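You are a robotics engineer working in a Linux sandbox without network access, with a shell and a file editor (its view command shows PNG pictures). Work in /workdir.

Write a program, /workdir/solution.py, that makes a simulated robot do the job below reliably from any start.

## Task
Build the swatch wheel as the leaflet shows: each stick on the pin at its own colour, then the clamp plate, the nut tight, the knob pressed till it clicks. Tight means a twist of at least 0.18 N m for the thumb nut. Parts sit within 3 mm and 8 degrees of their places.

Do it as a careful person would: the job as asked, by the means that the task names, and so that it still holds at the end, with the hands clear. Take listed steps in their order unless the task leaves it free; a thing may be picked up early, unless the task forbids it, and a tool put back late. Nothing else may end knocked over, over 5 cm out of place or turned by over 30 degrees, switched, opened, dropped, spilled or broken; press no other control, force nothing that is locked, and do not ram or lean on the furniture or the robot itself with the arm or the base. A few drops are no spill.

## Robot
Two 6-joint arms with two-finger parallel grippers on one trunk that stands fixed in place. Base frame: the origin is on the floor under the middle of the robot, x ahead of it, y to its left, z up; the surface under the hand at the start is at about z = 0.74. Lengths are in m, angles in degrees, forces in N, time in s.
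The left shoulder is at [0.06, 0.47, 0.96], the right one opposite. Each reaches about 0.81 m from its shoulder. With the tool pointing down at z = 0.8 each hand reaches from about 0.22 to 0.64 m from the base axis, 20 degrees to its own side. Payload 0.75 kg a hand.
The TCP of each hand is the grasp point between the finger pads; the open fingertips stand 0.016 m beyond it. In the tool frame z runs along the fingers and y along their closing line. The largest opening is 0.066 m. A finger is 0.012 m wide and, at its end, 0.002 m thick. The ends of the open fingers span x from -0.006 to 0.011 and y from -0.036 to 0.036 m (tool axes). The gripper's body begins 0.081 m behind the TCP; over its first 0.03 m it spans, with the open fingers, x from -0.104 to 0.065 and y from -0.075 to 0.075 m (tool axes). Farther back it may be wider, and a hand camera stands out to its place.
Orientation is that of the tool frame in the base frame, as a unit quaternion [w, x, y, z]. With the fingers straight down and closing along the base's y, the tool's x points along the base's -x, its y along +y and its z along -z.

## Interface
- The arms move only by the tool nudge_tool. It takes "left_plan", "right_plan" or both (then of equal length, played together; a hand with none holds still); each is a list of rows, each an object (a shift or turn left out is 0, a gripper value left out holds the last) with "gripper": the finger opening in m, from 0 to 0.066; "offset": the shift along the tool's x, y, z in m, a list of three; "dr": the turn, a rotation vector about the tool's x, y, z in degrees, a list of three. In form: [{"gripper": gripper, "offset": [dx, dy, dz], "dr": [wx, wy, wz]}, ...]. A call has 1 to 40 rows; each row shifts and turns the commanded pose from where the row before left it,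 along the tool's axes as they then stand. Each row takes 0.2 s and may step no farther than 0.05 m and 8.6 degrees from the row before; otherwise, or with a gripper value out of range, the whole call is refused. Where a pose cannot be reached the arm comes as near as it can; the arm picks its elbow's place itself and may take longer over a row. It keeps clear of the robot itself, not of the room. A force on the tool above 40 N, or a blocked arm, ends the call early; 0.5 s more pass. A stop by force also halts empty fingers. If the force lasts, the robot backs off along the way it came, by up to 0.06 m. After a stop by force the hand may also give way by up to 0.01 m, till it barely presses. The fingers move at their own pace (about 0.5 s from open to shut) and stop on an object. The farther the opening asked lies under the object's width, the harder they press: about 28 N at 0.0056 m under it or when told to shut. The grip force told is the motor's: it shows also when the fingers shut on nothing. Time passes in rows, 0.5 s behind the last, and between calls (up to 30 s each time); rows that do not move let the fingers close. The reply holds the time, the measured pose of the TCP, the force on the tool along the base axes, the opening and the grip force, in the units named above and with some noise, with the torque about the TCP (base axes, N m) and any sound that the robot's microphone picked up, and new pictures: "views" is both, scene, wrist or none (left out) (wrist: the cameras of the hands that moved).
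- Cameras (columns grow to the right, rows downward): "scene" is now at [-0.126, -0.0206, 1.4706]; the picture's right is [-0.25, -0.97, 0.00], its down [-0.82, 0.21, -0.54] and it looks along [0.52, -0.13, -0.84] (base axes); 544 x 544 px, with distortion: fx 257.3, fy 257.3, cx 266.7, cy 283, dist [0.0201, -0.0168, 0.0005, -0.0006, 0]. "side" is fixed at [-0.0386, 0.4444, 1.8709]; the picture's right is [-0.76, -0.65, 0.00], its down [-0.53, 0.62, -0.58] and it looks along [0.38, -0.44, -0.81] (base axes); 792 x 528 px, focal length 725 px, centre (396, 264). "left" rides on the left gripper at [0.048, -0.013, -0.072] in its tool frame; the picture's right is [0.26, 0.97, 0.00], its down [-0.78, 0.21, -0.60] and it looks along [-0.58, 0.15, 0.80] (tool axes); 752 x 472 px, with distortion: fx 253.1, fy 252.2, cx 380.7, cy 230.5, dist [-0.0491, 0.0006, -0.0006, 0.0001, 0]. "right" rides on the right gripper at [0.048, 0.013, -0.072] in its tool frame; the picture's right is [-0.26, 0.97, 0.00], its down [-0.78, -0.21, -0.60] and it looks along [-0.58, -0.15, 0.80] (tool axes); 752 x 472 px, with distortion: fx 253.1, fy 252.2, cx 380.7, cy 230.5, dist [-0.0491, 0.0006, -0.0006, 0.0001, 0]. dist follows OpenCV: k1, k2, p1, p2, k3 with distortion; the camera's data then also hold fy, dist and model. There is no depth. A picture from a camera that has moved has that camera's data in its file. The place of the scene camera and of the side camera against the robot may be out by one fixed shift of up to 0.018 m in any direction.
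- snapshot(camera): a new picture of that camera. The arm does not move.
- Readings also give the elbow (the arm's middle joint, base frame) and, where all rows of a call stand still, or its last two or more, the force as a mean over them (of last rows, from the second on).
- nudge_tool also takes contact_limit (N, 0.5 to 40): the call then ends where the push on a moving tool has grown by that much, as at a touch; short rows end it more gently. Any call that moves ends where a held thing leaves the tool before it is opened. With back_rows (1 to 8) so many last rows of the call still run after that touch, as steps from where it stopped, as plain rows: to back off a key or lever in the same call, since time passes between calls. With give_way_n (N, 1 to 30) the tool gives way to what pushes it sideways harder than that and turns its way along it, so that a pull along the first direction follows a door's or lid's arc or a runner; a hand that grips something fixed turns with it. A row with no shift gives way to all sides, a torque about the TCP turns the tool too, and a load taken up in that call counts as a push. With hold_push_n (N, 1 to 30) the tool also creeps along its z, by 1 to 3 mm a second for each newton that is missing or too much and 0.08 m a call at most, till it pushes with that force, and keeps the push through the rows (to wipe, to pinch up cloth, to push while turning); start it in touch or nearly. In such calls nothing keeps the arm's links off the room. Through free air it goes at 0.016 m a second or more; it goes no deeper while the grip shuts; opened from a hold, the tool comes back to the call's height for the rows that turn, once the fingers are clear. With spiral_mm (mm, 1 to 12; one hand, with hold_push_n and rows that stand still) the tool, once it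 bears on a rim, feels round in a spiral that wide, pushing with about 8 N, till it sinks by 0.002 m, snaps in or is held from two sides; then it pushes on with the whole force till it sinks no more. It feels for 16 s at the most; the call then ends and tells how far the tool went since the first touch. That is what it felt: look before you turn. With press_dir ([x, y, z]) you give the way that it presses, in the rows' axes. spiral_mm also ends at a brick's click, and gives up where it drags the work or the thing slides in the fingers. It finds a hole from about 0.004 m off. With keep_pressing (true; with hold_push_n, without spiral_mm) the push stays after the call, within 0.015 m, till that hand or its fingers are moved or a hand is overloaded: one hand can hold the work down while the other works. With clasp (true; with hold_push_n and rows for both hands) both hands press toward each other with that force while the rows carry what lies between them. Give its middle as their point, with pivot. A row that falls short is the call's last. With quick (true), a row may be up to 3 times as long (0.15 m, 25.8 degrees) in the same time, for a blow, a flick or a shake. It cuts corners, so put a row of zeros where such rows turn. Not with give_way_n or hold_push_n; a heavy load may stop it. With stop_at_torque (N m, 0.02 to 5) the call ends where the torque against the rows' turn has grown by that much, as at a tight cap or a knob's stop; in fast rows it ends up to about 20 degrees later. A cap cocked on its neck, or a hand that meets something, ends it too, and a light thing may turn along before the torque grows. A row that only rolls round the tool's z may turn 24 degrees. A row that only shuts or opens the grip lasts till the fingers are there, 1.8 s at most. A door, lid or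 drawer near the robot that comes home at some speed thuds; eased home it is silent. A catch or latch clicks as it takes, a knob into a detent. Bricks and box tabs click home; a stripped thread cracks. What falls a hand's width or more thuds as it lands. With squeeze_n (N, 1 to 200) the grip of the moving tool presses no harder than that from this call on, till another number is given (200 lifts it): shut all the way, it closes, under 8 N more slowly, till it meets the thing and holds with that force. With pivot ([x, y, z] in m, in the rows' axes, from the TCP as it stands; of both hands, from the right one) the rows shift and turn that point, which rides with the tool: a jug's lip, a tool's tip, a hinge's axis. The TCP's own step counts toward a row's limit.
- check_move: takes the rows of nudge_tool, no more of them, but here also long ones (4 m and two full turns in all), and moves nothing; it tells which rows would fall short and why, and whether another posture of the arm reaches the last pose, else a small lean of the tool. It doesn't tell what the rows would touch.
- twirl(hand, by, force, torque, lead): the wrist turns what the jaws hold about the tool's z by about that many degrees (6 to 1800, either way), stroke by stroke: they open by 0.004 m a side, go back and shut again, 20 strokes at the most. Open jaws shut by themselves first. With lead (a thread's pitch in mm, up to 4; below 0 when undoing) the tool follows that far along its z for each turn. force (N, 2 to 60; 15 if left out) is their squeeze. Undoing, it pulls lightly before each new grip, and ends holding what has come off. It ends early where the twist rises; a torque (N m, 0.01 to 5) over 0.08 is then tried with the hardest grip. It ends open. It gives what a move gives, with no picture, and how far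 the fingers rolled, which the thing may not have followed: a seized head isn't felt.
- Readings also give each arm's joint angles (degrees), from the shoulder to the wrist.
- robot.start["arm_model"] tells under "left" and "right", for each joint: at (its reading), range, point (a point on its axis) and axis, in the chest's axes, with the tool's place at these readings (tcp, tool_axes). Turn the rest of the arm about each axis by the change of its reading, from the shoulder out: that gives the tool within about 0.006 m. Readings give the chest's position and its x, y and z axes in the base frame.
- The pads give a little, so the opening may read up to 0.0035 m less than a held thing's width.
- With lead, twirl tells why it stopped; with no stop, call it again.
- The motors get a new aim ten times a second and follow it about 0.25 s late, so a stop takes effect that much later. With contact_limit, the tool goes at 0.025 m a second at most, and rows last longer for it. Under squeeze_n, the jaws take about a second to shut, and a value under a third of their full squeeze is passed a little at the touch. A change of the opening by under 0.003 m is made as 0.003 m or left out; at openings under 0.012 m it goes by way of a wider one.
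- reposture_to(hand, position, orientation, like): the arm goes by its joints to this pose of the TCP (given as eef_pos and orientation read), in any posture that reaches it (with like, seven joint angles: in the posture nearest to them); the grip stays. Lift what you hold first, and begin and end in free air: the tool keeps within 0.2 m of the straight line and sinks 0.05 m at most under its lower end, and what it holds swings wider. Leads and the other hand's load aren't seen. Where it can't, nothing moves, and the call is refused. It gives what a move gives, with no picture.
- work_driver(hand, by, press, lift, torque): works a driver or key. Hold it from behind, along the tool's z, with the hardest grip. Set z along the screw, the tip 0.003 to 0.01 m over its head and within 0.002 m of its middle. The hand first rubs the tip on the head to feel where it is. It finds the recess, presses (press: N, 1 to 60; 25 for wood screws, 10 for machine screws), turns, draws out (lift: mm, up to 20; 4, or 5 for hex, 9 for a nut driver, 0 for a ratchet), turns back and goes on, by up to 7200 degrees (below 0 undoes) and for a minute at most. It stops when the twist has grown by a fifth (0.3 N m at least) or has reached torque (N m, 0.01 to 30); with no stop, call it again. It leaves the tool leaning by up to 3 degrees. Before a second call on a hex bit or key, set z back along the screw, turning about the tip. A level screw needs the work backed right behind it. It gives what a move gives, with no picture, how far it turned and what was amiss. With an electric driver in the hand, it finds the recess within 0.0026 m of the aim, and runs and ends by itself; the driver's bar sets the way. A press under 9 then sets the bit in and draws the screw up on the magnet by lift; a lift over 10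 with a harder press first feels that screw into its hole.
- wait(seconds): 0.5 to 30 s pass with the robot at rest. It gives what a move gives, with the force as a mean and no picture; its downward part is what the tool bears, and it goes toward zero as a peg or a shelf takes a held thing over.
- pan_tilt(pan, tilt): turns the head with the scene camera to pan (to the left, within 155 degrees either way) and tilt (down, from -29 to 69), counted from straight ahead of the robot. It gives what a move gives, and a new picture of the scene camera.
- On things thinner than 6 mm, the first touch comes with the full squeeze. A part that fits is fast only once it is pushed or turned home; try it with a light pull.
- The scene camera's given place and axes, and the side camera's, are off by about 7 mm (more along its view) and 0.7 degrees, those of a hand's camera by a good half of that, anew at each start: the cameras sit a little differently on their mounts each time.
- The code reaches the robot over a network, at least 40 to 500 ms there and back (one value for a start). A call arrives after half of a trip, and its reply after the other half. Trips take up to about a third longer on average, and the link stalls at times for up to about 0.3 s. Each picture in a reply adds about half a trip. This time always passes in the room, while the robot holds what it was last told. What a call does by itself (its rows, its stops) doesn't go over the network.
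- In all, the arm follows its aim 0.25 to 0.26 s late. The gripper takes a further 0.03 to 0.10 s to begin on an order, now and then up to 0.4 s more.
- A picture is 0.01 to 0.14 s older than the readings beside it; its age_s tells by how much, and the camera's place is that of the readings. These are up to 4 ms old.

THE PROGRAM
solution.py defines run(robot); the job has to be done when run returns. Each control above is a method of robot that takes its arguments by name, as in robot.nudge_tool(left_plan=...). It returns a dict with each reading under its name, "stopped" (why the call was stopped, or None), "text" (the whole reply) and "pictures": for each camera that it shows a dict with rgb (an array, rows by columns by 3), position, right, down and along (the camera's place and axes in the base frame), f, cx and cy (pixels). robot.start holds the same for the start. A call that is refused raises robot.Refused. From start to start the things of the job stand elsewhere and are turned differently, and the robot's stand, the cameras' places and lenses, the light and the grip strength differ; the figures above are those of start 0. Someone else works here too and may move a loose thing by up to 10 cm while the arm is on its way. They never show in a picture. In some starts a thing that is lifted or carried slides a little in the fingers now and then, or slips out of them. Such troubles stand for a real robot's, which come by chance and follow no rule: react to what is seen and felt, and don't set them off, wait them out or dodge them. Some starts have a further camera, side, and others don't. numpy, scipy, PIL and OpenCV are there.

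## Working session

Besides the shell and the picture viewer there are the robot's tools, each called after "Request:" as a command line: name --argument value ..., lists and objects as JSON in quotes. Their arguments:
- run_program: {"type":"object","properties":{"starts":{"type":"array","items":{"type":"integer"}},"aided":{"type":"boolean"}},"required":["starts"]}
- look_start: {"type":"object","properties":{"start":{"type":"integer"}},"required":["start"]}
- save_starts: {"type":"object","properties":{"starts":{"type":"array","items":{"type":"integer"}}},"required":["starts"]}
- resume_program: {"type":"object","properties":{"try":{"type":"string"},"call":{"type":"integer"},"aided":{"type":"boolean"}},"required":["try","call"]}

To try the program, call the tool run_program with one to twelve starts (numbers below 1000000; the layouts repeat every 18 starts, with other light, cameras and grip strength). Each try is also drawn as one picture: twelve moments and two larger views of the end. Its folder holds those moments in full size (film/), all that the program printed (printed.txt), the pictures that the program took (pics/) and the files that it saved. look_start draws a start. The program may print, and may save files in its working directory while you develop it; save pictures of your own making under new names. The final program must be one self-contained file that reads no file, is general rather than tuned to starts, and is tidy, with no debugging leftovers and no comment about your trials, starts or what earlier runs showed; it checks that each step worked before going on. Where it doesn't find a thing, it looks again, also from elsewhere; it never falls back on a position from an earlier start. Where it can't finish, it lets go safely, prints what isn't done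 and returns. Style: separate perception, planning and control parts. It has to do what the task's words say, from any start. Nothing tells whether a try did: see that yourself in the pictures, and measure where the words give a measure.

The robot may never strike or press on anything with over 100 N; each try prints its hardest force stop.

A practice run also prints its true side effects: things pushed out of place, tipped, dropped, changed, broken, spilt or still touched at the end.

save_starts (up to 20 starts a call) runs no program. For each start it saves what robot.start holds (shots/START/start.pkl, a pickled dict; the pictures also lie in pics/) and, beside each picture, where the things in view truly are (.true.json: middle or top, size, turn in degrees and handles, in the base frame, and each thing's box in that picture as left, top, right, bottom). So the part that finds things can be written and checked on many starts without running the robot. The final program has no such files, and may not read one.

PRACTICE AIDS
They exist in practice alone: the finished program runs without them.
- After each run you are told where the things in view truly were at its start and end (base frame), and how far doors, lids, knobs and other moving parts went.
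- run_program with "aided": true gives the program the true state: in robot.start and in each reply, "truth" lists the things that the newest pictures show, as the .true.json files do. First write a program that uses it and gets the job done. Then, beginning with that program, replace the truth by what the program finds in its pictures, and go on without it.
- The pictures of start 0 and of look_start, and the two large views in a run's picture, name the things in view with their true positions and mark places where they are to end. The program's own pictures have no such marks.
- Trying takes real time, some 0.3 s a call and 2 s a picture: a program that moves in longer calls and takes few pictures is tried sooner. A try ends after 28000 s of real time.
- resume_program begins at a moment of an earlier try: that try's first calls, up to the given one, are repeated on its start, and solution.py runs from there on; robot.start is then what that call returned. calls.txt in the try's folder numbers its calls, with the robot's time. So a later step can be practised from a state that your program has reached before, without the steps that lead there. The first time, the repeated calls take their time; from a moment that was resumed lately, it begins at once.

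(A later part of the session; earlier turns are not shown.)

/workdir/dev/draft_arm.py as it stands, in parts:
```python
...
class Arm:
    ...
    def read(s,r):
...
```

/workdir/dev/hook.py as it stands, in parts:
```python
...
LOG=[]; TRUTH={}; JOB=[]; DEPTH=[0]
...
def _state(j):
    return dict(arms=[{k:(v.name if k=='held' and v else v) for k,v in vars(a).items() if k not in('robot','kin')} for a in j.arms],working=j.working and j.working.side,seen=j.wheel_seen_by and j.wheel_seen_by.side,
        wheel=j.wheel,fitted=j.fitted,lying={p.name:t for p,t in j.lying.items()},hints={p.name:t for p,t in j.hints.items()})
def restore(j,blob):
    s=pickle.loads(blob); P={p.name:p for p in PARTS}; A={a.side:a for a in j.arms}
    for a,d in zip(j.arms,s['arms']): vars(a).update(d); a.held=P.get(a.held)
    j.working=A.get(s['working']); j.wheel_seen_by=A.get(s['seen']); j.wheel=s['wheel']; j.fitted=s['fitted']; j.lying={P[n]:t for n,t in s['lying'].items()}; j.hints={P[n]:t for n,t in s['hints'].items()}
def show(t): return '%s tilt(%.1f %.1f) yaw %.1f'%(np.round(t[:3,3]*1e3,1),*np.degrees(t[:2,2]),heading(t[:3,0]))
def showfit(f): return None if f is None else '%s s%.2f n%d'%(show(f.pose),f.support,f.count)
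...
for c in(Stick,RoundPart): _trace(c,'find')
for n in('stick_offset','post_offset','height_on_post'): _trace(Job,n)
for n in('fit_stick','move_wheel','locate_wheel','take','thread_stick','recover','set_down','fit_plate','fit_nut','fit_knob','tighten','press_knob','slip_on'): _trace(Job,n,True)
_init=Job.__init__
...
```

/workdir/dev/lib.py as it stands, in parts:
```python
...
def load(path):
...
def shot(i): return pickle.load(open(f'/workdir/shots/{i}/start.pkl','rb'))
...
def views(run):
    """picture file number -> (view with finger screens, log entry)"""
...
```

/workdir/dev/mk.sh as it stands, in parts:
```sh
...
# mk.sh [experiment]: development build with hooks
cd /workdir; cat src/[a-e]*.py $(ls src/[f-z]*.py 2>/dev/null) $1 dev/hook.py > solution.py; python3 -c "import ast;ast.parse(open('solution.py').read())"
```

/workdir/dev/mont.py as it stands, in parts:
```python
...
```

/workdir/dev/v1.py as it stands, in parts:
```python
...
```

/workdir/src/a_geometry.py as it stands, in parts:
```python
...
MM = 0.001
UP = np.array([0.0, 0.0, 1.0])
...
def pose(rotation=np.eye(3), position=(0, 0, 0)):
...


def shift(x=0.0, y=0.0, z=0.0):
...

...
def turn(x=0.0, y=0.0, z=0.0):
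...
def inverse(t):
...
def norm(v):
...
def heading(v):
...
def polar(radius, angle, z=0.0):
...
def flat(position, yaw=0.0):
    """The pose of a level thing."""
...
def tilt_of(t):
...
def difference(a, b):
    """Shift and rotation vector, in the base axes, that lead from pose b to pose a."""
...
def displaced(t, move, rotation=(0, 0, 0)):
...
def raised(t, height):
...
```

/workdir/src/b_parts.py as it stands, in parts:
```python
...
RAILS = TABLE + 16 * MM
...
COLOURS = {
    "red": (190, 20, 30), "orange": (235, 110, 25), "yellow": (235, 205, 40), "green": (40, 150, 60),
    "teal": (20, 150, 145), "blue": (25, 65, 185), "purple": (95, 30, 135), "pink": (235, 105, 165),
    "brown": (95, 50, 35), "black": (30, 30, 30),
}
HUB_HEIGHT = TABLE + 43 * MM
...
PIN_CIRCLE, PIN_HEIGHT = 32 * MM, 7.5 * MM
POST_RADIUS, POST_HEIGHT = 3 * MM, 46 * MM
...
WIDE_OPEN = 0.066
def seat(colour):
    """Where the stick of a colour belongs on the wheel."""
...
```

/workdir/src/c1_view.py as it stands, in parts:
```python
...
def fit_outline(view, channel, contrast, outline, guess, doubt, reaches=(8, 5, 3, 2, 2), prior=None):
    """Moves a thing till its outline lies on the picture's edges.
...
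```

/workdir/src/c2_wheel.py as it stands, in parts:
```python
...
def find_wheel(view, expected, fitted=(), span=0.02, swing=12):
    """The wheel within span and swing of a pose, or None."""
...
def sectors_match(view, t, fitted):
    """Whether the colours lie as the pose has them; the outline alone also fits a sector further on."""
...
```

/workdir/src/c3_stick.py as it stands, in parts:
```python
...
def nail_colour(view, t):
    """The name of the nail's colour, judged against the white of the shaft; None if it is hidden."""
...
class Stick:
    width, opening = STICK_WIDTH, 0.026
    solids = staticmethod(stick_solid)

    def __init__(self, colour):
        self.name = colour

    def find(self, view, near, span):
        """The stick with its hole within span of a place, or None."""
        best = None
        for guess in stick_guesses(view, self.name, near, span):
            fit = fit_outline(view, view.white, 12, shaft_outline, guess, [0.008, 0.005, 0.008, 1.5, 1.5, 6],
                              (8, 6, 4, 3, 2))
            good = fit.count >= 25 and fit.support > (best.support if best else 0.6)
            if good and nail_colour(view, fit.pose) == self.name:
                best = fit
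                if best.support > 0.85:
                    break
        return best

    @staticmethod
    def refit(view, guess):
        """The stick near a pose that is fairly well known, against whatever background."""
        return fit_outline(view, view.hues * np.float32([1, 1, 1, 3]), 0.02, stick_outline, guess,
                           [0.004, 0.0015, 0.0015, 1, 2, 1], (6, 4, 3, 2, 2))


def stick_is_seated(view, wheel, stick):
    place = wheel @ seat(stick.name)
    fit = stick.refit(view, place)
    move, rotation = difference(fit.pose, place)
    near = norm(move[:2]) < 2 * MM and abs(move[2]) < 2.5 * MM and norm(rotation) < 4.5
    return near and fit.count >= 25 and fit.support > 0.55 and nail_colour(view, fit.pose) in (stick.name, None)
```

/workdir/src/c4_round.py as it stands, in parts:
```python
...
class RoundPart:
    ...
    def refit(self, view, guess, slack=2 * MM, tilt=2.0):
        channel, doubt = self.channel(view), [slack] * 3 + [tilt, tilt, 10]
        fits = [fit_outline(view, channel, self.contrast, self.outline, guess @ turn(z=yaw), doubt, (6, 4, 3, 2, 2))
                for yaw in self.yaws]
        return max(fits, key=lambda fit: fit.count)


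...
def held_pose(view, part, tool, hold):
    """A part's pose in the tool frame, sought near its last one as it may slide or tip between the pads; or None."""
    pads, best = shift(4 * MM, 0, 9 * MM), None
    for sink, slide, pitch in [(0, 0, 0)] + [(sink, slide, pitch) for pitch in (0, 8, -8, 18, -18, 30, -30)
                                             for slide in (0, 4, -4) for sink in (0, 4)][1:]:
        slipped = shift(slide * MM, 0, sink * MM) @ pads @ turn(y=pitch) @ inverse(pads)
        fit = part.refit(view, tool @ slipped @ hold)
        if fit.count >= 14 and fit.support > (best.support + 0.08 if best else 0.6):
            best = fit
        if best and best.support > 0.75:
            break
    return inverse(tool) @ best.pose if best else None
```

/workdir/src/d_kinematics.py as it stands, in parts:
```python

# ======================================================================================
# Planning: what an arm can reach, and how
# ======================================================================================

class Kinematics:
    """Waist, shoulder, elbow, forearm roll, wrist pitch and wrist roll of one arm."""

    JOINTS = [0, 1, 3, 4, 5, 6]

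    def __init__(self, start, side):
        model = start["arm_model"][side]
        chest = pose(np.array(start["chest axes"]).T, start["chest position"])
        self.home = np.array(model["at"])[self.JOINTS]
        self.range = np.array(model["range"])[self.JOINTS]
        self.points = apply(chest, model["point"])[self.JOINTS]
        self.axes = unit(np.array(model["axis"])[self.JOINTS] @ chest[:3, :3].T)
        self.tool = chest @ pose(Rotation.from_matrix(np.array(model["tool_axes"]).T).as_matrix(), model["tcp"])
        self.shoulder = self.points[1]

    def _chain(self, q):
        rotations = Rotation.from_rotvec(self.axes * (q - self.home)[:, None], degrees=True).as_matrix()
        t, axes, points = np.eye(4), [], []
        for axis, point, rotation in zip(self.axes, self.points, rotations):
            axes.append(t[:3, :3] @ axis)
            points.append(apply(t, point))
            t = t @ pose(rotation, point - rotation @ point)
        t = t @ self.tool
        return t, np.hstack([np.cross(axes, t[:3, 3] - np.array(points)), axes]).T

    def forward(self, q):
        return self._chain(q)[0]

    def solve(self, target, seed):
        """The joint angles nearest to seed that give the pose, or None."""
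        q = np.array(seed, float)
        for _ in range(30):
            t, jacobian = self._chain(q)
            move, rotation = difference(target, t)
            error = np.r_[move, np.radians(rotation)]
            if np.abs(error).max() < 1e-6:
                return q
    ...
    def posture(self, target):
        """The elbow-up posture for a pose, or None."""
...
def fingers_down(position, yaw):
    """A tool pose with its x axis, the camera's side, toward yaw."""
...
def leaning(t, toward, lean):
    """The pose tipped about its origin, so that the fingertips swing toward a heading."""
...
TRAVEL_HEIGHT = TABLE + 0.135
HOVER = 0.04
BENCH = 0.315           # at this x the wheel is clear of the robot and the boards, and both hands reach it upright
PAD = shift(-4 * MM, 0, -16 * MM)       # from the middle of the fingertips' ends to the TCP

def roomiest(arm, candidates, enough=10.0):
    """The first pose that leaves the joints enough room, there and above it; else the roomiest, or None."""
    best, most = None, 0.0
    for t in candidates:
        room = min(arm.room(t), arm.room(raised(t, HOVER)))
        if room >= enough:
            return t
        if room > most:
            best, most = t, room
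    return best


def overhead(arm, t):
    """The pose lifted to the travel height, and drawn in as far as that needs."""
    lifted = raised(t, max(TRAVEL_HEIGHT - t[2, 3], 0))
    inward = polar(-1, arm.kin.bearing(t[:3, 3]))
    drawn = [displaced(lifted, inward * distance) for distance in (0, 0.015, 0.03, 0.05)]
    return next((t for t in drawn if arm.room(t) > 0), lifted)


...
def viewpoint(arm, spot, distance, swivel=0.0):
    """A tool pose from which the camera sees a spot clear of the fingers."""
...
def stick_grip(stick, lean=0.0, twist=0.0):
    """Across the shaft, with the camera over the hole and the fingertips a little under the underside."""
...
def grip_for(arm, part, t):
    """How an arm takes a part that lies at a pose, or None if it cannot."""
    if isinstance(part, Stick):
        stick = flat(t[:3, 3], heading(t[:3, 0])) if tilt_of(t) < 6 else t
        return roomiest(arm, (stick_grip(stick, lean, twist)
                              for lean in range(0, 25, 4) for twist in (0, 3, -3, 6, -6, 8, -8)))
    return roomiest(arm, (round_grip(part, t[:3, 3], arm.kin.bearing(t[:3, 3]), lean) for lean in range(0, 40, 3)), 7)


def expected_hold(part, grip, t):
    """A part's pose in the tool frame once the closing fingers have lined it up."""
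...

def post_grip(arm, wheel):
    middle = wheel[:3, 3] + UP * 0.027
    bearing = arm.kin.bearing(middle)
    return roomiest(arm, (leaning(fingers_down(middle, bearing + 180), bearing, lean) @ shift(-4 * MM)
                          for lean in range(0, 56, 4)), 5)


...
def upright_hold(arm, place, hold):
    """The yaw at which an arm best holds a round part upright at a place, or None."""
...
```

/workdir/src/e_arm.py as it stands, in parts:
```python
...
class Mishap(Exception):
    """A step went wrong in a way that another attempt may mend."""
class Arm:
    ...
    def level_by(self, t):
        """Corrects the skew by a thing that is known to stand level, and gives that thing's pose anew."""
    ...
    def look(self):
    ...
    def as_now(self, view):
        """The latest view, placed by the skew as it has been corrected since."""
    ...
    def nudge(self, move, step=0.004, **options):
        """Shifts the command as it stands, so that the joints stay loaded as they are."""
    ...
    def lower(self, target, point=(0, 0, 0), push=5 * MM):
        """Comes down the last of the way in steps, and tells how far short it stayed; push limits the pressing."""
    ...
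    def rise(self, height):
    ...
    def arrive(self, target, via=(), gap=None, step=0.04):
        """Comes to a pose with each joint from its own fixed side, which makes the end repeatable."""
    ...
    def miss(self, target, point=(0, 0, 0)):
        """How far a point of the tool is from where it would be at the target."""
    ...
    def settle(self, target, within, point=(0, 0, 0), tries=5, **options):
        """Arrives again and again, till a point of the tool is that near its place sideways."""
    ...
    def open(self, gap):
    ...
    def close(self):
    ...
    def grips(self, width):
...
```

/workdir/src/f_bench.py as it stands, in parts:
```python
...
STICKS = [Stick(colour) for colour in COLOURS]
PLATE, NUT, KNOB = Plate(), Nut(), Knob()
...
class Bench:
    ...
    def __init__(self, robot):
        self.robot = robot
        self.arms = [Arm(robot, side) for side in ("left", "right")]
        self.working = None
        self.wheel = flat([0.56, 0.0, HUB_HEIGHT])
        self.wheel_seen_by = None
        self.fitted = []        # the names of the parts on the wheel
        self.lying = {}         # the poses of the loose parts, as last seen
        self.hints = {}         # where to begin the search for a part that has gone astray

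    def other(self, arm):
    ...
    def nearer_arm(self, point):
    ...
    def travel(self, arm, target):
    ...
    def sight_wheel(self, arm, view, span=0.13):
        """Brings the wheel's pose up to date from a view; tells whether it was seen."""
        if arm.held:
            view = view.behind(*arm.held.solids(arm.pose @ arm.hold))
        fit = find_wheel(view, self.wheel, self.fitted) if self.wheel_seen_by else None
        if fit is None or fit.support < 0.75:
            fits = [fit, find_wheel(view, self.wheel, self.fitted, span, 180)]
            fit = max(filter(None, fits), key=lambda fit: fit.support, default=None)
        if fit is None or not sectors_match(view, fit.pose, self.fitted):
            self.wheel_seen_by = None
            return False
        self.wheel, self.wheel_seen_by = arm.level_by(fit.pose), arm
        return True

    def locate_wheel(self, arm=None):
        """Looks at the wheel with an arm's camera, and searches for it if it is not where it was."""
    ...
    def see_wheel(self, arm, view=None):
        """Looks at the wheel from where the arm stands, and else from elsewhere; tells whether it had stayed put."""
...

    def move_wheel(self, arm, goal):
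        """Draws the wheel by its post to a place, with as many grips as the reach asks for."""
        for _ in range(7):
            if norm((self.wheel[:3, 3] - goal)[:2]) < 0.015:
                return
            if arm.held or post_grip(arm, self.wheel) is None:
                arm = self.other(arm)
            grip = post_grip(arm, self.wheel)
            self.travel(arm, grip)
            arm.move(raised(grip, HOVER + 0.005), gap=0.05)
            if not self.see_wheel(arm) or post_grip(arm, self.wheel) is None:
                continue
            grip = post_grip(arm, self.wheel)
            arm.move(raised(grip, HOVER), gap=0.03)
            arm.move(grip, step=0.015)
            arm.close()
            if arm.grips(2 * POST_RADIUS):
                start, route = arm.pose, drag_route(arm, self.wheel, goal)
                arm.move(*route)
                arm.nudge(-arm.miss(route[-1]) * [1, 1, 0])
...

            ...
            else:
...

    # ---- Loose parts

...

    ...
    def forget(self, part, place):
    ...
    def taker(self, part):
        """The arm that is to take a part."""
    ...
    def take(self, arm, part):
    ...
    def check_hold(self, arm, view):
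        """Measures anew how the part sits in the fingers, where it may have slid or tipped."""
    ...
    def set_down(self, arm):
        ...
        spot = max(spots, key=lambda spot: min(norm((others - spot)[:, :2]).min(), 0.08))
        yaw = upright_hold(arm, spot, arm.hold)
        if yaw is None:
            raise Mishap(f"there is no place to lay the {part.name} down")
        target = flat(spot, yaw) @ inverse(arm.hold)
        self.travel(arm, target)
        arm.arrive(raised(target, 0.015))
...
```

```bash
cd /workdir && python3 dev/v1.py runs/012_start4 340 345 | cut -c1-250; cat > dev/w6.py <<'E'
exec(open('/workdir/dev/lib.py').read())
run=sys.argv[1]; V=views(run)
L=pickle.load(open(run+'/log.pkl','rb'))
ims=[]
for k,(f,e) in V.src.items():
    if e['held'] is None and e['fitted'] and e['pose'][0,3]<0.42 and e['gap']>0.04:
        v=V[k]; fit=find_wheel(v,e['wheel'],e['fitted'])
        if not fit: continue
        out=[]
        for c in e['fitted']:
            place=fit.pose@seat(c)
            g=fit_outline(v, v.hues * np.float32([1, 1, 1, 3]), 0.02, stick_outline, place,[0.001,0.001,0.001,1,1,3], (6, 4, 3, 2, 2))
            d=inverse(place)@g.pose
            out.append('%s[%.1f %.1f %.1f y%.0f p%.0f s%.2f n%d %s]'%(c[:3],*(d[:3,3]*1e3),heading(d[:3,0]),tilt_of(d),g.support,g.count,str(nail_colour(v,g.pose))[:3]))
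        if e['n'] in map(int,sys.argv[2:]): print(e['n'],*out)
        else: print(e['n'],out[-1])
E
python3 dev/w6.py runs/012_start4 217 344 439
```

```text
340 [0.314, 0.057, 0.784] y-116 t0 stick(r69 a-25 z786 y-26 t0) stick(r174 a-38 z743 y1 t0) stick(r69 a-98 z786 y-98 t0) stick(r69 a-170 z786 y-170 t0) stick(r69 a154 z791 y154 t6) stick(r70 a117 z786 y118 t0) stick(r69 a46 z786 y46 t0)
341 [0.314, 0.057, 0.784] y-116 t0 stick(r69 a-25 z786 y-26 t0) stick(r174 a-38 z743 y1 t0) stick(r69 a-98 z786 y-98 t0) stick(r69 a-170 z786 y-170 t0) stick(r71 a154 z787 y154 t8) stick(r70 a117 z786 y118 t0) stick(r69 a46 z786 y46 t0)
70 ora[0.6 0.1 0.5 y-1 p0 s0.90 n54 ora]
94 gre[0.5 0.1 0.7 y0 p1 s0.90 n54 gre]
99 gre[0.7 -0.0 -0.1 y1 p0 s0.80 n28 Non]
132 red[0.2 0.7 0.2 y-1 p1 s0.88 n53 red]
156 yel[-0.0 -0.4 0.3 y-0 p1 s0.93 n56 yel]
160 yel[-0.2 -0.1 0.4 y-1 p1 s0.72 n43 yel]
169 yel[0.4 -0.4 0.5 y-1 p1 s0.82 n49 yel]
171 yel[0.4 -0.5 0.6 y-0 p1 s0.82 n49 yel]
182 yel[-0.0 -0.3 0.2 y-1 p1 s0.72 n43 yel]
184 yel[-0.3 -0.3 0.5 y-0 p1 s0.82 n49 yel]
194 yel[0.8 -0.2 0.2 y-0 p1 s0.75 n45 yel]
196 yel[0.6 -0.4 0.3 y0 p1 s0.77 n46 yel]
206 yel[0.2 0.2 0.7 y-1 p1 s0.73 n43 yel]
208 yel[0.1 0.5 0.4 y-1 p1 s0.80 n48 yel]
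217 ora[-0.4 0.5 -0.1 y-0 p0 s0.28 n16 Non] gre[-0.1 0.3 -0.1 y-1 p0 s0.40 n24 Non] red[0.5 -0.5 0.5 y-0 p0 s0.90 n54 red] yel[1.0 -0.4 0.8 y-1 p1 s0.87 n52 yel]
241 tea[0.1 -0.2 0.2 y-0 p1 s0.95 n57 tea]
265 pur[0.6 0.1 0.4 y1 p1 s0.90 n54 pur]
288 bro[0.1 0.4 0.5 y-0 p1 s0.93 n56 bro]
293 bro[0.2 0.5 -0.2 y-0 p0 s0.75 n24 Non]
307 bro[0.4 -0.1 0.4 y1 p1 s0.77 n46 bro]
316 bro[0.1 -0.0 0.6 y0 p1 s0.87 n52 bro]
344 ora[0.0 0.0 0.0 y-0 p0 s0.00 n0 Non] gre[-0.1 -0.1 0.2 y-0 p0 s0.20 n12 bla] red[0.0 0.0 0.0 y-0 p0 s0.00 n0 Non] yel[0.1 0.4 0.1 y-1 p1 s0.78 n47 yel] tea[0.6 -0.3 0.4 y-0 p0 s0.81 n38 Non] pur[0.8 -0.2 0.6 y-1 p1 s0.87 n39 Non] bro[0.0 0.0 0.0 y0 p0 s0.00 n0 Non] blu[-0.4 1.3 0.3 y-1 p0 s0.45 n27 blu]
349 bro[0.3 -0.2 0.5 y0 p1 s0.83 n50 bro]
351 bro[0.2 -0.4 0.7 y2 p1 s0.71 n39 bro]
354 bro[0.0 0.0 0.0 y-0 p0 s0.00 n0 Non]
378 blu[-0.0 -0.2 0.8 y-0 p2 s0.90 n54 blu]
413 pin[0.0 -0.4 0.4 y1 p1 s0.67 n40 pin]
439 ora[0.6 -0.2 0.2 y1 p0 s0.13 n8 Non] gre[0.0 0.0 0.0 y0 p0 s0.00 n0 Non] red[-0.2 0.7 0.1 y-1 p0 s0.93 n38 Non] yel[0.0 0.0 0.0 y-0 p0 s0.00 n0 Non] tea[0.0 0.0 0.0 y0 p0 s0.00 n0 Non] pur[0.5 -0.4 0.7 y-0 p1 s0.90 n54 pur] bro[0.5 0.3 0.2 y-1 p0 s0.85 n35 Non] blu[0.0 0.0 0.0 y0 p0 s0.00 n0 Non] pin[0.2 -0.2 0.1 y1 p1 s0.82 n49 pin] bla[0.2 0.5 0.4 y-0 p0 s0.95 n57 bla]
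```

```bash
cd /workdir && cat > dev/w7.py <<'E'
exec(open('/workdir/dev/lib.py').read())
class A:
    def __init__(s,st,side): s.kin=Kinematics(st,side); s.sign=1 if side=='left' else -1
    def room(s,t): return s.kin.room(t)
st=shot(4); arm=A(st,'right')
print(arm.kin.shoulder)
def room5(t):
    q=arm.kin.posture(t)
    if q is None: return -90
    low=np.array([-175,-30,27,-75,16]); high=np.array([175,70,135,75,126])
    return np.minimum(q[:5]-low,high-q[:5]).min()
for lean in (0,4,8):
  hold=inverse(stick_grip(np.eye(4),lean))
  for x,y in ((0.315,0),(0.3,0),(0.315,0.015),(0.33,0.01),(0.315,-0.015)):
    r=[[min(room5(raised(flat([x,y,HUB_HEIGHT],yaw)@seat('red'),h)@inverse(hold)) for yaw in range(0,360,15)) for h in (0,0.025,0.055)]]
    print(lean,x,y,np.round(r,1))
# leans needed at the boards over all layouts
for i in range(18):
    s=shot(i); T=json.load(open(sorted(glob.glob(f'/workdir/shots/{i}/pics/*scene*.true.json')+glob.glob(f'/workdir/shots/{i}/*scene*.true.json'))[0]))
    T=T if isinstance(T,list) else T['things']
    out=[]
    for t in T:
        if t['name']=='swatch stick':
            c=np.array(t['centre']); p=flat(np.r_[(c-polar(0.037,t['yaw']))[:2],RAILS],t['yaw'])
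            a=A(s,'left' if c[1]>0 else 'right'); g=grip_for(a,Stick('red'),p)
            out.append(None if g is None else int(round(180-tilt_of(g))))
    print(i,out)
E
python3 dev/w7.py
```

```text
[ 0.0598 -0.4699  0.9601]
0 0.315 0 [[ 5.2  4.3 -0.1]]
0 0.3 0 [[ 8.3 10.   7.7]]
0 0.315 0.015 [[-90 -90 -90]]
0 0.33 0.01 [[-90 -90 -90]]
0 0.315 -0.015 [[10.5 12.3 12.7]]
4 0.315 0 [[-90 -90 -90]]
4 0.3 0 [[ -4.  -8. -90.]]
4 0.315 0.015 [[-90 -90 -90]]
4 0.33 0.01 [[-90 -90 -90]]
4 0.315 -0.015 [[ 4.2  2.2 -2.9]]
8 0.315 0 [[-90 -90 -90]]
8 0.3 0 [[-90 -90 -90]]
8 0.315 0.015 [[-90 -90 -90]]
8 0.33 0.01 [[-90 -90 -90]]
8 0.315 -0.015 [[-90 -90 -90]]
0 [0, 0, 0, 4, 0, 0, 0, 8, 0, 0]
1 [0, 0, 0, 0, 0, 0, 0, 0, 0, 0]
2 [0, 0, 4, 0, 0, 0, 0, 0, 0, 0]
3 [0, 0, 0, 0, 0, 0, 0, 0, 0, 0]
4 [0, 0, 0, 0, 0, 0, 0, 0, 0, 0]
5 [0, 0, 0, 0, 0, 0, 0, 0, 0, 0]
6 [0, 0, 0, 0, 0, 0, 0, 4, 0, 0]
7 [0, 0, 0, 0, 0, 0, 0, 0, 0, 0]
8 [0, 0, 0, 0, 0, 0, 0, 0, 0, 0]
9 [0, 0, 0, 0, 0, 0, 0, 0, 0, 0]
10 [0, 0, 0, 0, 0, 0, 0, 0, 0, 0]
11 [0, 0, 0, 0, 0, 0, 0, 4, 0, 0]
12 [0, 0, 0, 0, 0, 0, 0, 0, 0, 0]
13 [0, 0, 0, 0, 0, 0, 0, 0, 0, 0]
14 [0, 0, 4, 0, 0, 0, 0, 0, 0, 0]
15 [0, 0, 0, 0, 0, 0, 0, 0, 0, 0]
16 [0, 0, 0, 0, 0, 0, 0, 0, 0, 0]
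17 [0, 0, 0, 0, 0, 0, 0, 0, 0, 0]
```

```bash
cd /workdir && ls runs/012_start4/film | head -30; python3 dev/mont.py v/a.png 2 1.3 0 start0/pics/000_side.png $(ls runs/012_start4/pics/*_right.png | sed -n 32p)
```

```text
00_0s.png
01_27s.png
02_60s.png
03_89s.png
04_117s.png
05_150s.png
06_200s.png
07_251s.png
08_310s.png
09_390s.png
10_508s.png
11_624s.png
```

View /workdir/v/a.png

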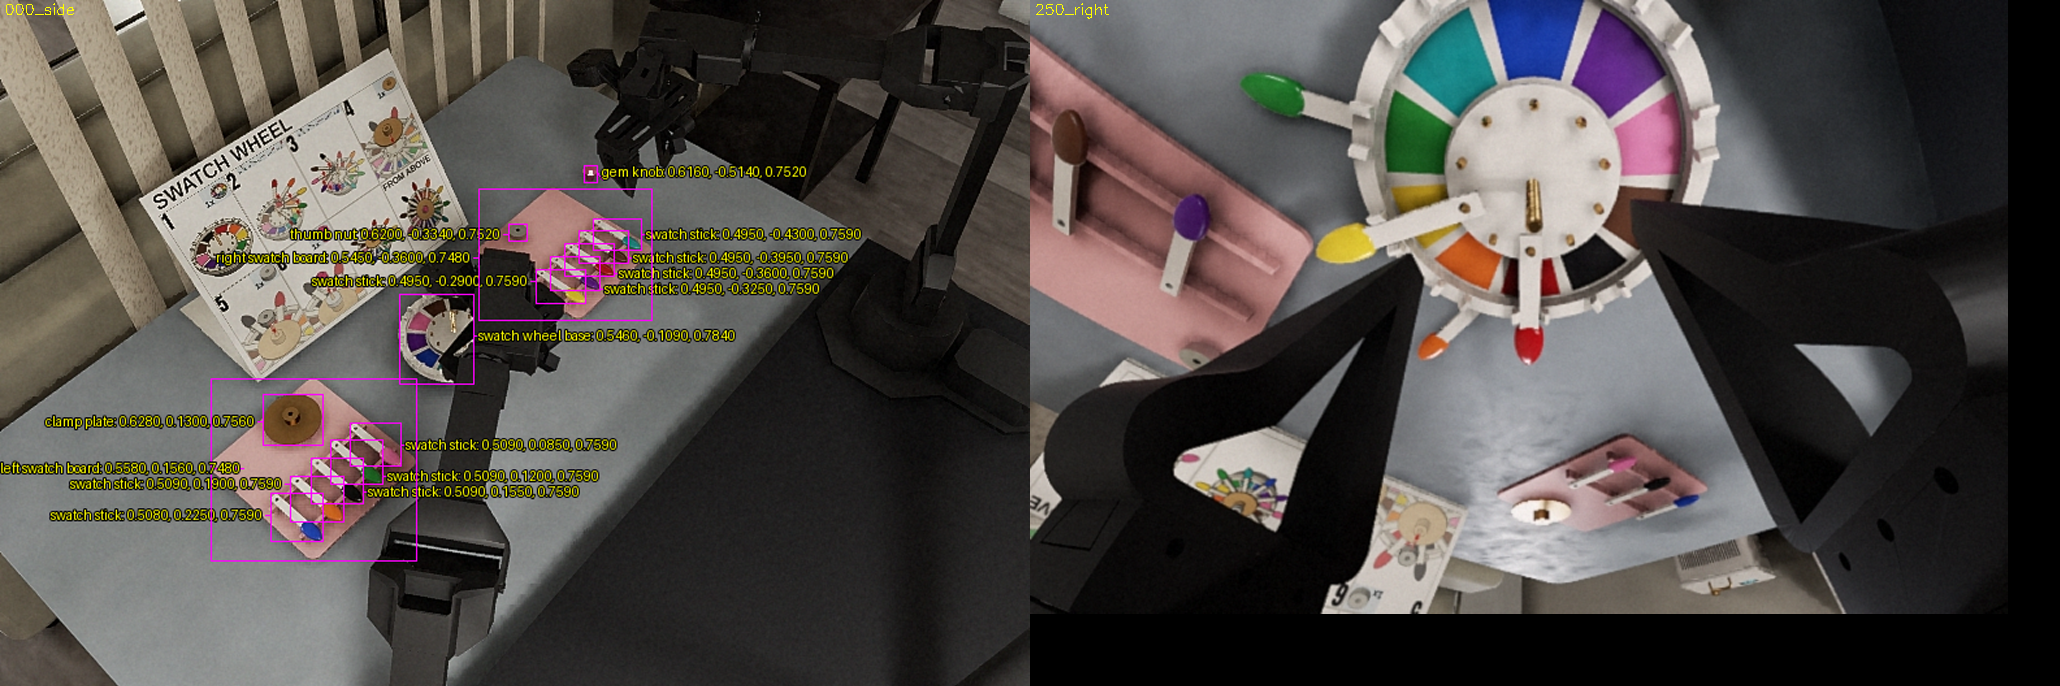

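```bash
cd /workdir && python3 - <<'E'
def sub(p,old,new):
    s=open(p).read(); assert old in s,(p,old[:50]); open(p,'w').write(s.replace(old,new))
def cut(p,a,b,new):
    s=open(p).read(); i=s.index(a); j=s.index(b,i) if b else len(s); open(p,'w').write(s[:i]+new+s[j:])
# ---- perception
cut('src/c3_stick.py','    @staticmethod\n    def refit',None,'''    @staticmethod
    def refit(view, guess, doubt=(0.004, 0.001, 0.0012, 1, 1.5, 1.5)):
        """The stick near a pose that is fairly well known, against whatever background."""
        channel = view.hues * np.float32([1, 1, 1, 3])
        return fit_outline(view, channel, 0.02, stick_outline, guess, doubt, (6, 4, 3, 2, 2))


def stick_is_seated(view, wheel, stick):
    place = wheel @ seat(stick.name)
    fits = [stick.refit(view, place @ turn(z=yaw), (MM, MM, MM, 1, 1, 3)) for yaw in (0, -3.5, 3.5)]
    fit = max(fits, key=lambda fit: fit.count)
    move, rotation = difference(fit.pose, place)
    near = norm(move[:2]) < 2 * MM and abs(move[2]) < 2.5 * MM and norm(rotation) < 6.5
    return near and fit.count >= 28 and fit.support > 0.58 and nail_colour(view, fit.pose) == stick.name
''')
sub('src/c4_round.py','''        return max(fits, key=lambda fit: fit.count)
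''','''        fit = max(fits, key=lambda fit: fit.count)
        return fit._replace(pose=fit.pose @ turn(z=-heading((inverse(guess) @ fit.pose)[:3, 0])))
''')
sub('src/c4_round.py','''        if fit.count >= 14 and fit.support > (best.support + 0.08 if best else 0.6):
            best = fit
        if best and best.support > 0.75:
            break
    return inverse(tool) @ best.pose if best else None
''','''        if best is None or fit.count > best.count + 3:
            best = fit
        if best.support > 0.72:
            break
    return inverse(tool) @ best.pose if best.count >= 14 and best.support > 0.55 else None
''')
# ---- planning
sub('src/d_kinematics.py','BENCH = 0.315           # at this x the wheel is clear of the robot and the boards, and both hands reach it upright',
 'BENCH = 0.31            # at this x the wheel is clear of the robot and the boards, and both hands reach it upright')
cut('src/d_kinematics.py','def roomiest','def overhead','''def headroom(arm, t):
    return min(arm.room(t), arm.room(raised(t, HOVER)))


def roomiest(arm, candidates, enough=7.0):
    """The first pose that leaves the joints enough room, there and above it; else the roomiest, or None."""
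    best, most = None, 0.0
    for t in candidates:
        room = headroom(arm, t)
        if room >= enough:
            return t
        if room > most:
            best, most = t, room
    return best


''')
sub('src/d_kinematics.py',"for lean in range(0, 25, 4) for twist","for lean in range(0, 25, 3) for twist")
sub('src/d_kinematics.py',"for lean in range(0, 40, 3)), 7)","for lean in range(0, 40, 3)))")
cut('src/d_kinematics.py','def post_grip',None,'''def post_grip(arm, wheel, goal):
    """Across the post: upright, so that a finger pushes it toward the goal, or else leaning as the reach asks."""
    middle = wheel[:3, 3] + UP * 0.027
    bearing = arm.kin.bearing(middle)
    pushing = fingers_down(middle, bearing + 90 + (heading(goal - middle) - bearing) % 180)
    reaching = [leaning(fingers_down(middle, bearing + 180), bearing, lean) for lean in range(0, 56, 4)]
    return roomiest(arm, (t @ shift(-3.5 * MM) for t in [pushing] + reaching), 5)


def drag_route(arm, wheel, goal):
    """Tool poses that draw the gripped wheel out from between the boards and on to the goal, as far as they reach."""
    start = wheel[:3, 3]
    corners = [start, np.array([min(start[0], BENCH + 0.045), start[1], start[2]]), np.r_[goal[:2], start[2]]]
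    route = []
    for a, b in zip(corners, corners[1:]):
        for point in np.linspace(a, b, int(np.ceil(norm(b - a) / 0.012)) + 1)[1:]:
            t = displaced(arm.pose, point - start)
            if arm.room(t) < 2 and len(route) > 2:
                return route
            route.append(t)
    return route


def upright_holds(arm, place, hold):
    """Tool poses that hold a part upright at a place, the handiest first."""
    yaw = arm.kin.bearing(place) + 180 - heading(inverse(hold)[:3, 0])
    return [flat(place, yaw + swivel) @ inverse(hold) for swivel in (0, 25, -25, 50, -50, 80, -80, 110, -110)]


def threading_pose(arm, wheel, part, hold):
    """The tool pose that holds a part on the tip of its pin or post, or None.

    Where the reach is short, a stick is held with its nail raised, or a little aside.
    """
    if not isinstance(part, Stick):
        return roomiest(arm, upright_holds(arm, wheel[:3, 3] + UP * POST_HEIGHT, hold))
    tip = wheel @ seat(part.name) @ shift(z=PIN_HEIGHT)
    return roomiest(arm, (tip @ turn(z=twist) @ turn(y=-pitch) @ inverse(hold)
                          for pitch in (0, 3, 6, 9) for twist in (0, 2, -2, 4, -4)))


def room_for(tasks, wheel):
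    """The least room that the arms have for threading parts onto the wheel; a task is an arm, a part and its hold."""
    poses = ((arm, threading_pose(arm, wheel, part, hold)) for arm, part, hold in tasks)
    return min(-1.0 if t is None else headroom(arm, t) for arm, t in poses)


def bench_place(tasks, wheel):
    """A place for the wheel, other than where it stands, that suits the tasks."""
    places = [flat([BENCH, y * MM, wheel[2, 3]], heading(wheel[:3, 0])) for y in (0, 10, -10, 25, -25, 55, -55)]
    places = [place for place in places if norm((place - wheel)[:2, 3]) > 0.01]
    return max(places, key=lambda place: min(room_for(tasks, place), 7))[:3, 3]
''')
# ---- bench
p='src/f_bench.py'
sub(p,"        self.wheel_seen_by = None\n        self.fitted","        self.wheel_known = False\n        self.fitted")
sub(p,"if self.wheel_seen_by else None","if self.wheel_known else None")
sub(p,'''        if fit is None or not sectors_match(view, fit.pose, self.fitted):
            self.wheel_seen_by = None
            return False
        self.wheel, self.wheel_seen_by = arm.level_by(fit.pose), arm
        return True
''','''        self.wheel_known = fit is not None and sectors_match(view, fit.pose, self.fitted)
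        if self.wheel_known:
            self.wheel = arm.level_by(fit.pose)
        return self.wheel_known
''')
cut(p,'    def move_wheel','    # ---- Loose parts','''    def move_wheel(self, goal):
        """Draws the wheel by its post toward a place; slowly if it carries anything."""
        first = self.nearer_arm(self.wheel[:3, 3])
        arms = [arm for arm in (first, self.other(first))
                if not arm.held and post_grip(arm, self.wheel, goal) is not None]
        if not arms:
            raise Mishap("the wheel stands out of reach")
        arm = arms[0]
        grip = post_grip(arm, self.wheel, goal)
        self.travel(arm, grip)
        arm.move(raised(grip, HOVER + 0.005), gap=0.05)
        if not self.see_wheel(arm) or (grip := post_grip(arm, self.wheel, goal)) is None:
            return
        arm.move(raised(grip, HOVER), gap=0.03)
        arm.move(grip, step=0.015)
        arm.close()
        if arm.grips(2 * POST_RADIUS):
            start, route = arm.pose, drag_route(arm, self.wheel, goal)
            self.wheel_known = False
            arm.move(*route, step=0.004 if self.fitted else 0.013)
            arm.nudge(-0.6 * arm.miss(route[-1]) * [1, 1, 0])
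            self.wheel = displaced(self.wheel, arm.miss(start) * [1, 1, 0])
        arm.open(0.03)
        arm.rise(HOVER + 0.005)
        arm.open(WIDE_OPEN)
        self.see_wheel(arm)

    def present_wheel(self, tasks):
        """Sees to it that the wheel stands clear, and where the arms have room for the tasks."""
        for moves in range(8):
            if not self.wheel_known:
                self.locate_wheel()
            enough = 4 if moves < 4 and not self.fitted else 0
            clear = self.fitted or -0.012 < self.wheel[0, 3] - BENCH < 0.04
            if clear and room_for(tasks, self.wheel) > enough:
                return
            self.move_wheel(bench_place(tasks, self.wheel))
        raise Mishap("the wheel cannot be brought within reach")

''')
sub(p,'''        yaw = upright_hold(arm, spot, arm.hold)
        if yaw is None:
            raise Mishap(f"there is no place to lay the {part.name} down")
        target = flat(spot, yaw) @ inverse(arm.hold)
''','''        target = roomiest(arm, upright_holds(arm, spot, arm.hold))
''')
open('src/g_job.py','w').write('''

# ======================================================================================
# The job
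# ======================================================================================

class Job(Bench):

    def task(self, part):
        """The arm that is to fit a part, the part, and how it holds it or is going to."""
        for arm in self.arms:
            if arm.held is part:
                return arm, part, arm.hold
        arm = self.taker(part)
        return arm, part, expected_hold(part, grip_for(arm, part, self.lying[part]), self.lying[part])

    # ---- Threading a part onto its pin or the post

    def bring(self, part):
        """Fetches a part to above the wheel; gives the arm, and the part's pose on its peg's tip in the wheel's frame."""
        arm, _, hold = self.task(part)
        self.present_wheel([(arm, part, hold)])
        if arm.held is not part:
            self.take(arm, part)
        for _ in range(4):
            self.present_wheel([(arm, part, arm.hold)])
            self.travel(arm, threading_pose(arm, self.wheel, part, arm.hold))
            view = arm.look()
            self.check_hold(arm, view)
            if self.see_wheel(arm, view) and (t := threading_pose(arm, self.wheel, part, arm.hold)) is not None:
                return arm, inverse(self.wheel) @ t @ arm.hold
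        raise Mishap("the wheel does not stay under the hand")

    def over(self, arm, tip, height):
        return raised(self.wheel @ tip, height) @ inverse(arm.hold)

    def offset(self, arm, tip):
        """Where the held part's hole is seen to be from its peg's tip."""
        view = arm.look()
        self.check_hold(arm, view)
        if not self.see_wheel(arm, view):
            raise Mishap("the wheel has moved")
        return (arm.pose @ arm.hold - self.wheel @ tip)[:3, 3]

    def thread(self, arm, tip):
        """Brings the hole over its peg and lowers it, again and again till it is seen to be on."""
        clear = 3.5 * MM
        arm.arrive(self.over(arm, tip, clear), via=[self.over(arm, tip, 0.03)])
        self.offset(arm, tip)
        for _ in range(8):
            hole = arm.hold[:3, 3]
            if norm(arm.miss(self.over(arm, tip, clear), hole)[:2]) > 0.7 * MM:
                arm.settle(self.over(arm, tip, clear), 0.7 * MM, hole)
            arm.lower(self.over(arm, tip, -6 * MM), hole)
            offset = self.offset(arm, tip)
            if offset[2] < -3.2 * MM and norm(offset[:2]) < 1.8 * MM:
                return
            arm.rise(max(clear - offset[2], 5 * MM))
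            arm.arrive(self.over(arm, tip, clear))
        raise Mishap(f"the {arm.held.name} does not go onto its peg")

    def let_go(self, arm):
        arm.open(arm.held.width + 9 * MM)
        arm.rise(0.035)
        arm.open(WIDE_OPEN)

    # ---- Sticks

    def fit_stick(self, stick):
        arm, tip = self.bring(stick)
        self.thread(arm, tip)
        self.let_go(arm)
        self.fitted.append(stick.name)
        if not self.inspect_sticks(arm, [stick]):
            raise Mishap(f"the {stick.name} stick is not on its pin")

    def inspect_sticks(self, arm, sticks):
        """Looks from side after side till each stick is seen on its pin; the others count as loose again."""
        for swivel in (None, 0, 90, -90):
            if swivel is not None:
                self.travel(arm, viewpoint(arm, self.wheel[:3, 3], 0.19, swivel))
            view = arm.look()
            if self.sight_wheel(arm, view):
                sticks = [stick for stick in sticks if not stick_is_seated(arm.as_now(view), self.wheel, stick)]
            else:
                self.locate_wheel(arm)
            if not sticks:
                return True
        for stick in sticks:
            self.fitted.remove(stick.name)
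            self.forget(stick, self.wheel[:3, 3])
        return False

    def fit_sticks(self):
        self.persist(lambda: self.present_wheel([self.task(stick) for stick in STICKS]))
        for _ in range(4):
            for stick in STICKS:
                if stick.name not in self.fitted:
                    self.persist(self.fit_stick, stick)
            if self.persist(self.inspect_sticks, self.working, STICKS):
                return
        raise Mishap("the sticks do not stay on their pins")

    # ---- The whole

    def recover(self):
        """After a mishap: notes what has slipped out, and draws the working hand clear."""
        arm = self.working
        if arm is None:
            return
        if arm.held and not arm.grips(arm.held.width):
            self.forget(arm.held, arm.pose[:3, 3])
            arm.held = None
        if not arm.held:
            arm.open(float(np.clip(arm.gap + 8 * MM, 0.02, WIDE_OPEN)))
        if arm.pose[2, 3] < TRAVEL_HEIGHT - 0.02:
            arm.rise(0.03)

    def persist(self, step, *arguments, tries=6):
        for left in reversed(range(tries)):
            try:
                return step(*arguments)
            except Mishap as mishap:
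                if not left:
                    raise
                print(f"Trying again: {mishap}")
            with suppress(Mishap):
                self.recover()

    def build(self):
        self.persist(self.calibrate)
        self.persist(self.locate_wheel)
        self.fit_sticks()
''')
p='dev/hook.py'
sub(p,"seen=j.wheel_seen_by and j.wheel_seen_by.side,","seen=j.wheel_known,")
sub(p,"j.wheel_seen_by=A.get(s['seen'])","j.wheel_known=s['seen']")
sub(p,"('stick_offset','post_offset','height_on_post')","('offset','height_on_post')")
sub(p,"'thread_stick','recover'","'thread','inspect_sticks','recover'")
E
cat > dev/e8.py <<'E'


def run(robot):
    job = Job(robot)
    job.build()
    arm, tip = job.bring(PLATE)
    job.thread(arm, tip)
    print("PLATE ON", len(LOG))
    hole = arm.hold[:3, 3]
    for h in (-0.016, -0.026, -0.036, 0.003 - POST_HEIGHT, -POST_HEIGHT - 0.002):
        print("short", arm.lower(job.over(arm, tip, h), hole))
    job.let_go(arm)
    job.fitted.append(PLATE.name)
    view = arm.look()
    job.see_wheel(arm, view)
    print("plate", showfit(PLATE.refit(arm.as_now(view), job.wheel @ shift(z=0.003))))
    arm, tip = job.bring(NUT)
    job.thread(arm, tip)
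    print("NUT ON", len(LOG))
    for h in (-0.012, -0.018):
        print("short", arm.lower(job.over(arm, tip, h), arm.hold[:3, 3]))
    job.offset(arm, tip)
    job.let_go(arm)
    arm.look()
E
dev/mk.sh dev/e8.py; cat > dev/w1.py <<'E'
exec(open('/workdir/dev/lib.py').read())
class A:
    def __init__(s,st,side): s.kin=Kinematics(st,side); s.sign=1 if side=='left' else -1
    def room(s,t): return s.kin.room(t)
st=shot(4); arms=[A(st,'right'),A(st,'left')]
for lean in (0,3,6):
  tasks=[(arms[i%2],Stick(c),inverse(stick_grip(np.eye(4),lean if i==3 else 0))) for i,c in enumerate(COLOURS)]
  for x,y in ((0.31,0),(0.32,0.008),(0.33,0.012)):
    t0=time.time(); r=np.array([room_for(tasks,flat([x,y,HUB_HEIGHT],yaw)) for yaw in np.arange(0,360,7.0)])
    print(lean,x,y,'>4: %.2f  >0: %.2f'%((r>4).mean(),(r>0).mean()),'%.2fs'%((time.time()-t0)/len(r)))
E
python3 dev/w1.py
```

```text
0 0.31 0 >4: 0.94  >0: 0.96 0.12s
0 0.32 0.008 >4: 0.92  >0: 0.96 0.16s
0 0.33 0.012 >4: 0.90  >0: 0.94 0.26s
3 0.31 0 >4: 0.94  >0: 0.96 0.12s
3 0.32 0.008 >4: 0.92  >0: 0.96 0.14s
3 0.33 0.012 >4: 0.90  >0: 0.94 0.24s
6 0.31 0 >4: 0.94  >0: 0.96 0.13s
6 0.32 0.008 >4: 0.92  >0: 0.96 0.18s
6 0.33 0.012 >4: 0.90  >0: 0.94 0.30s
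```

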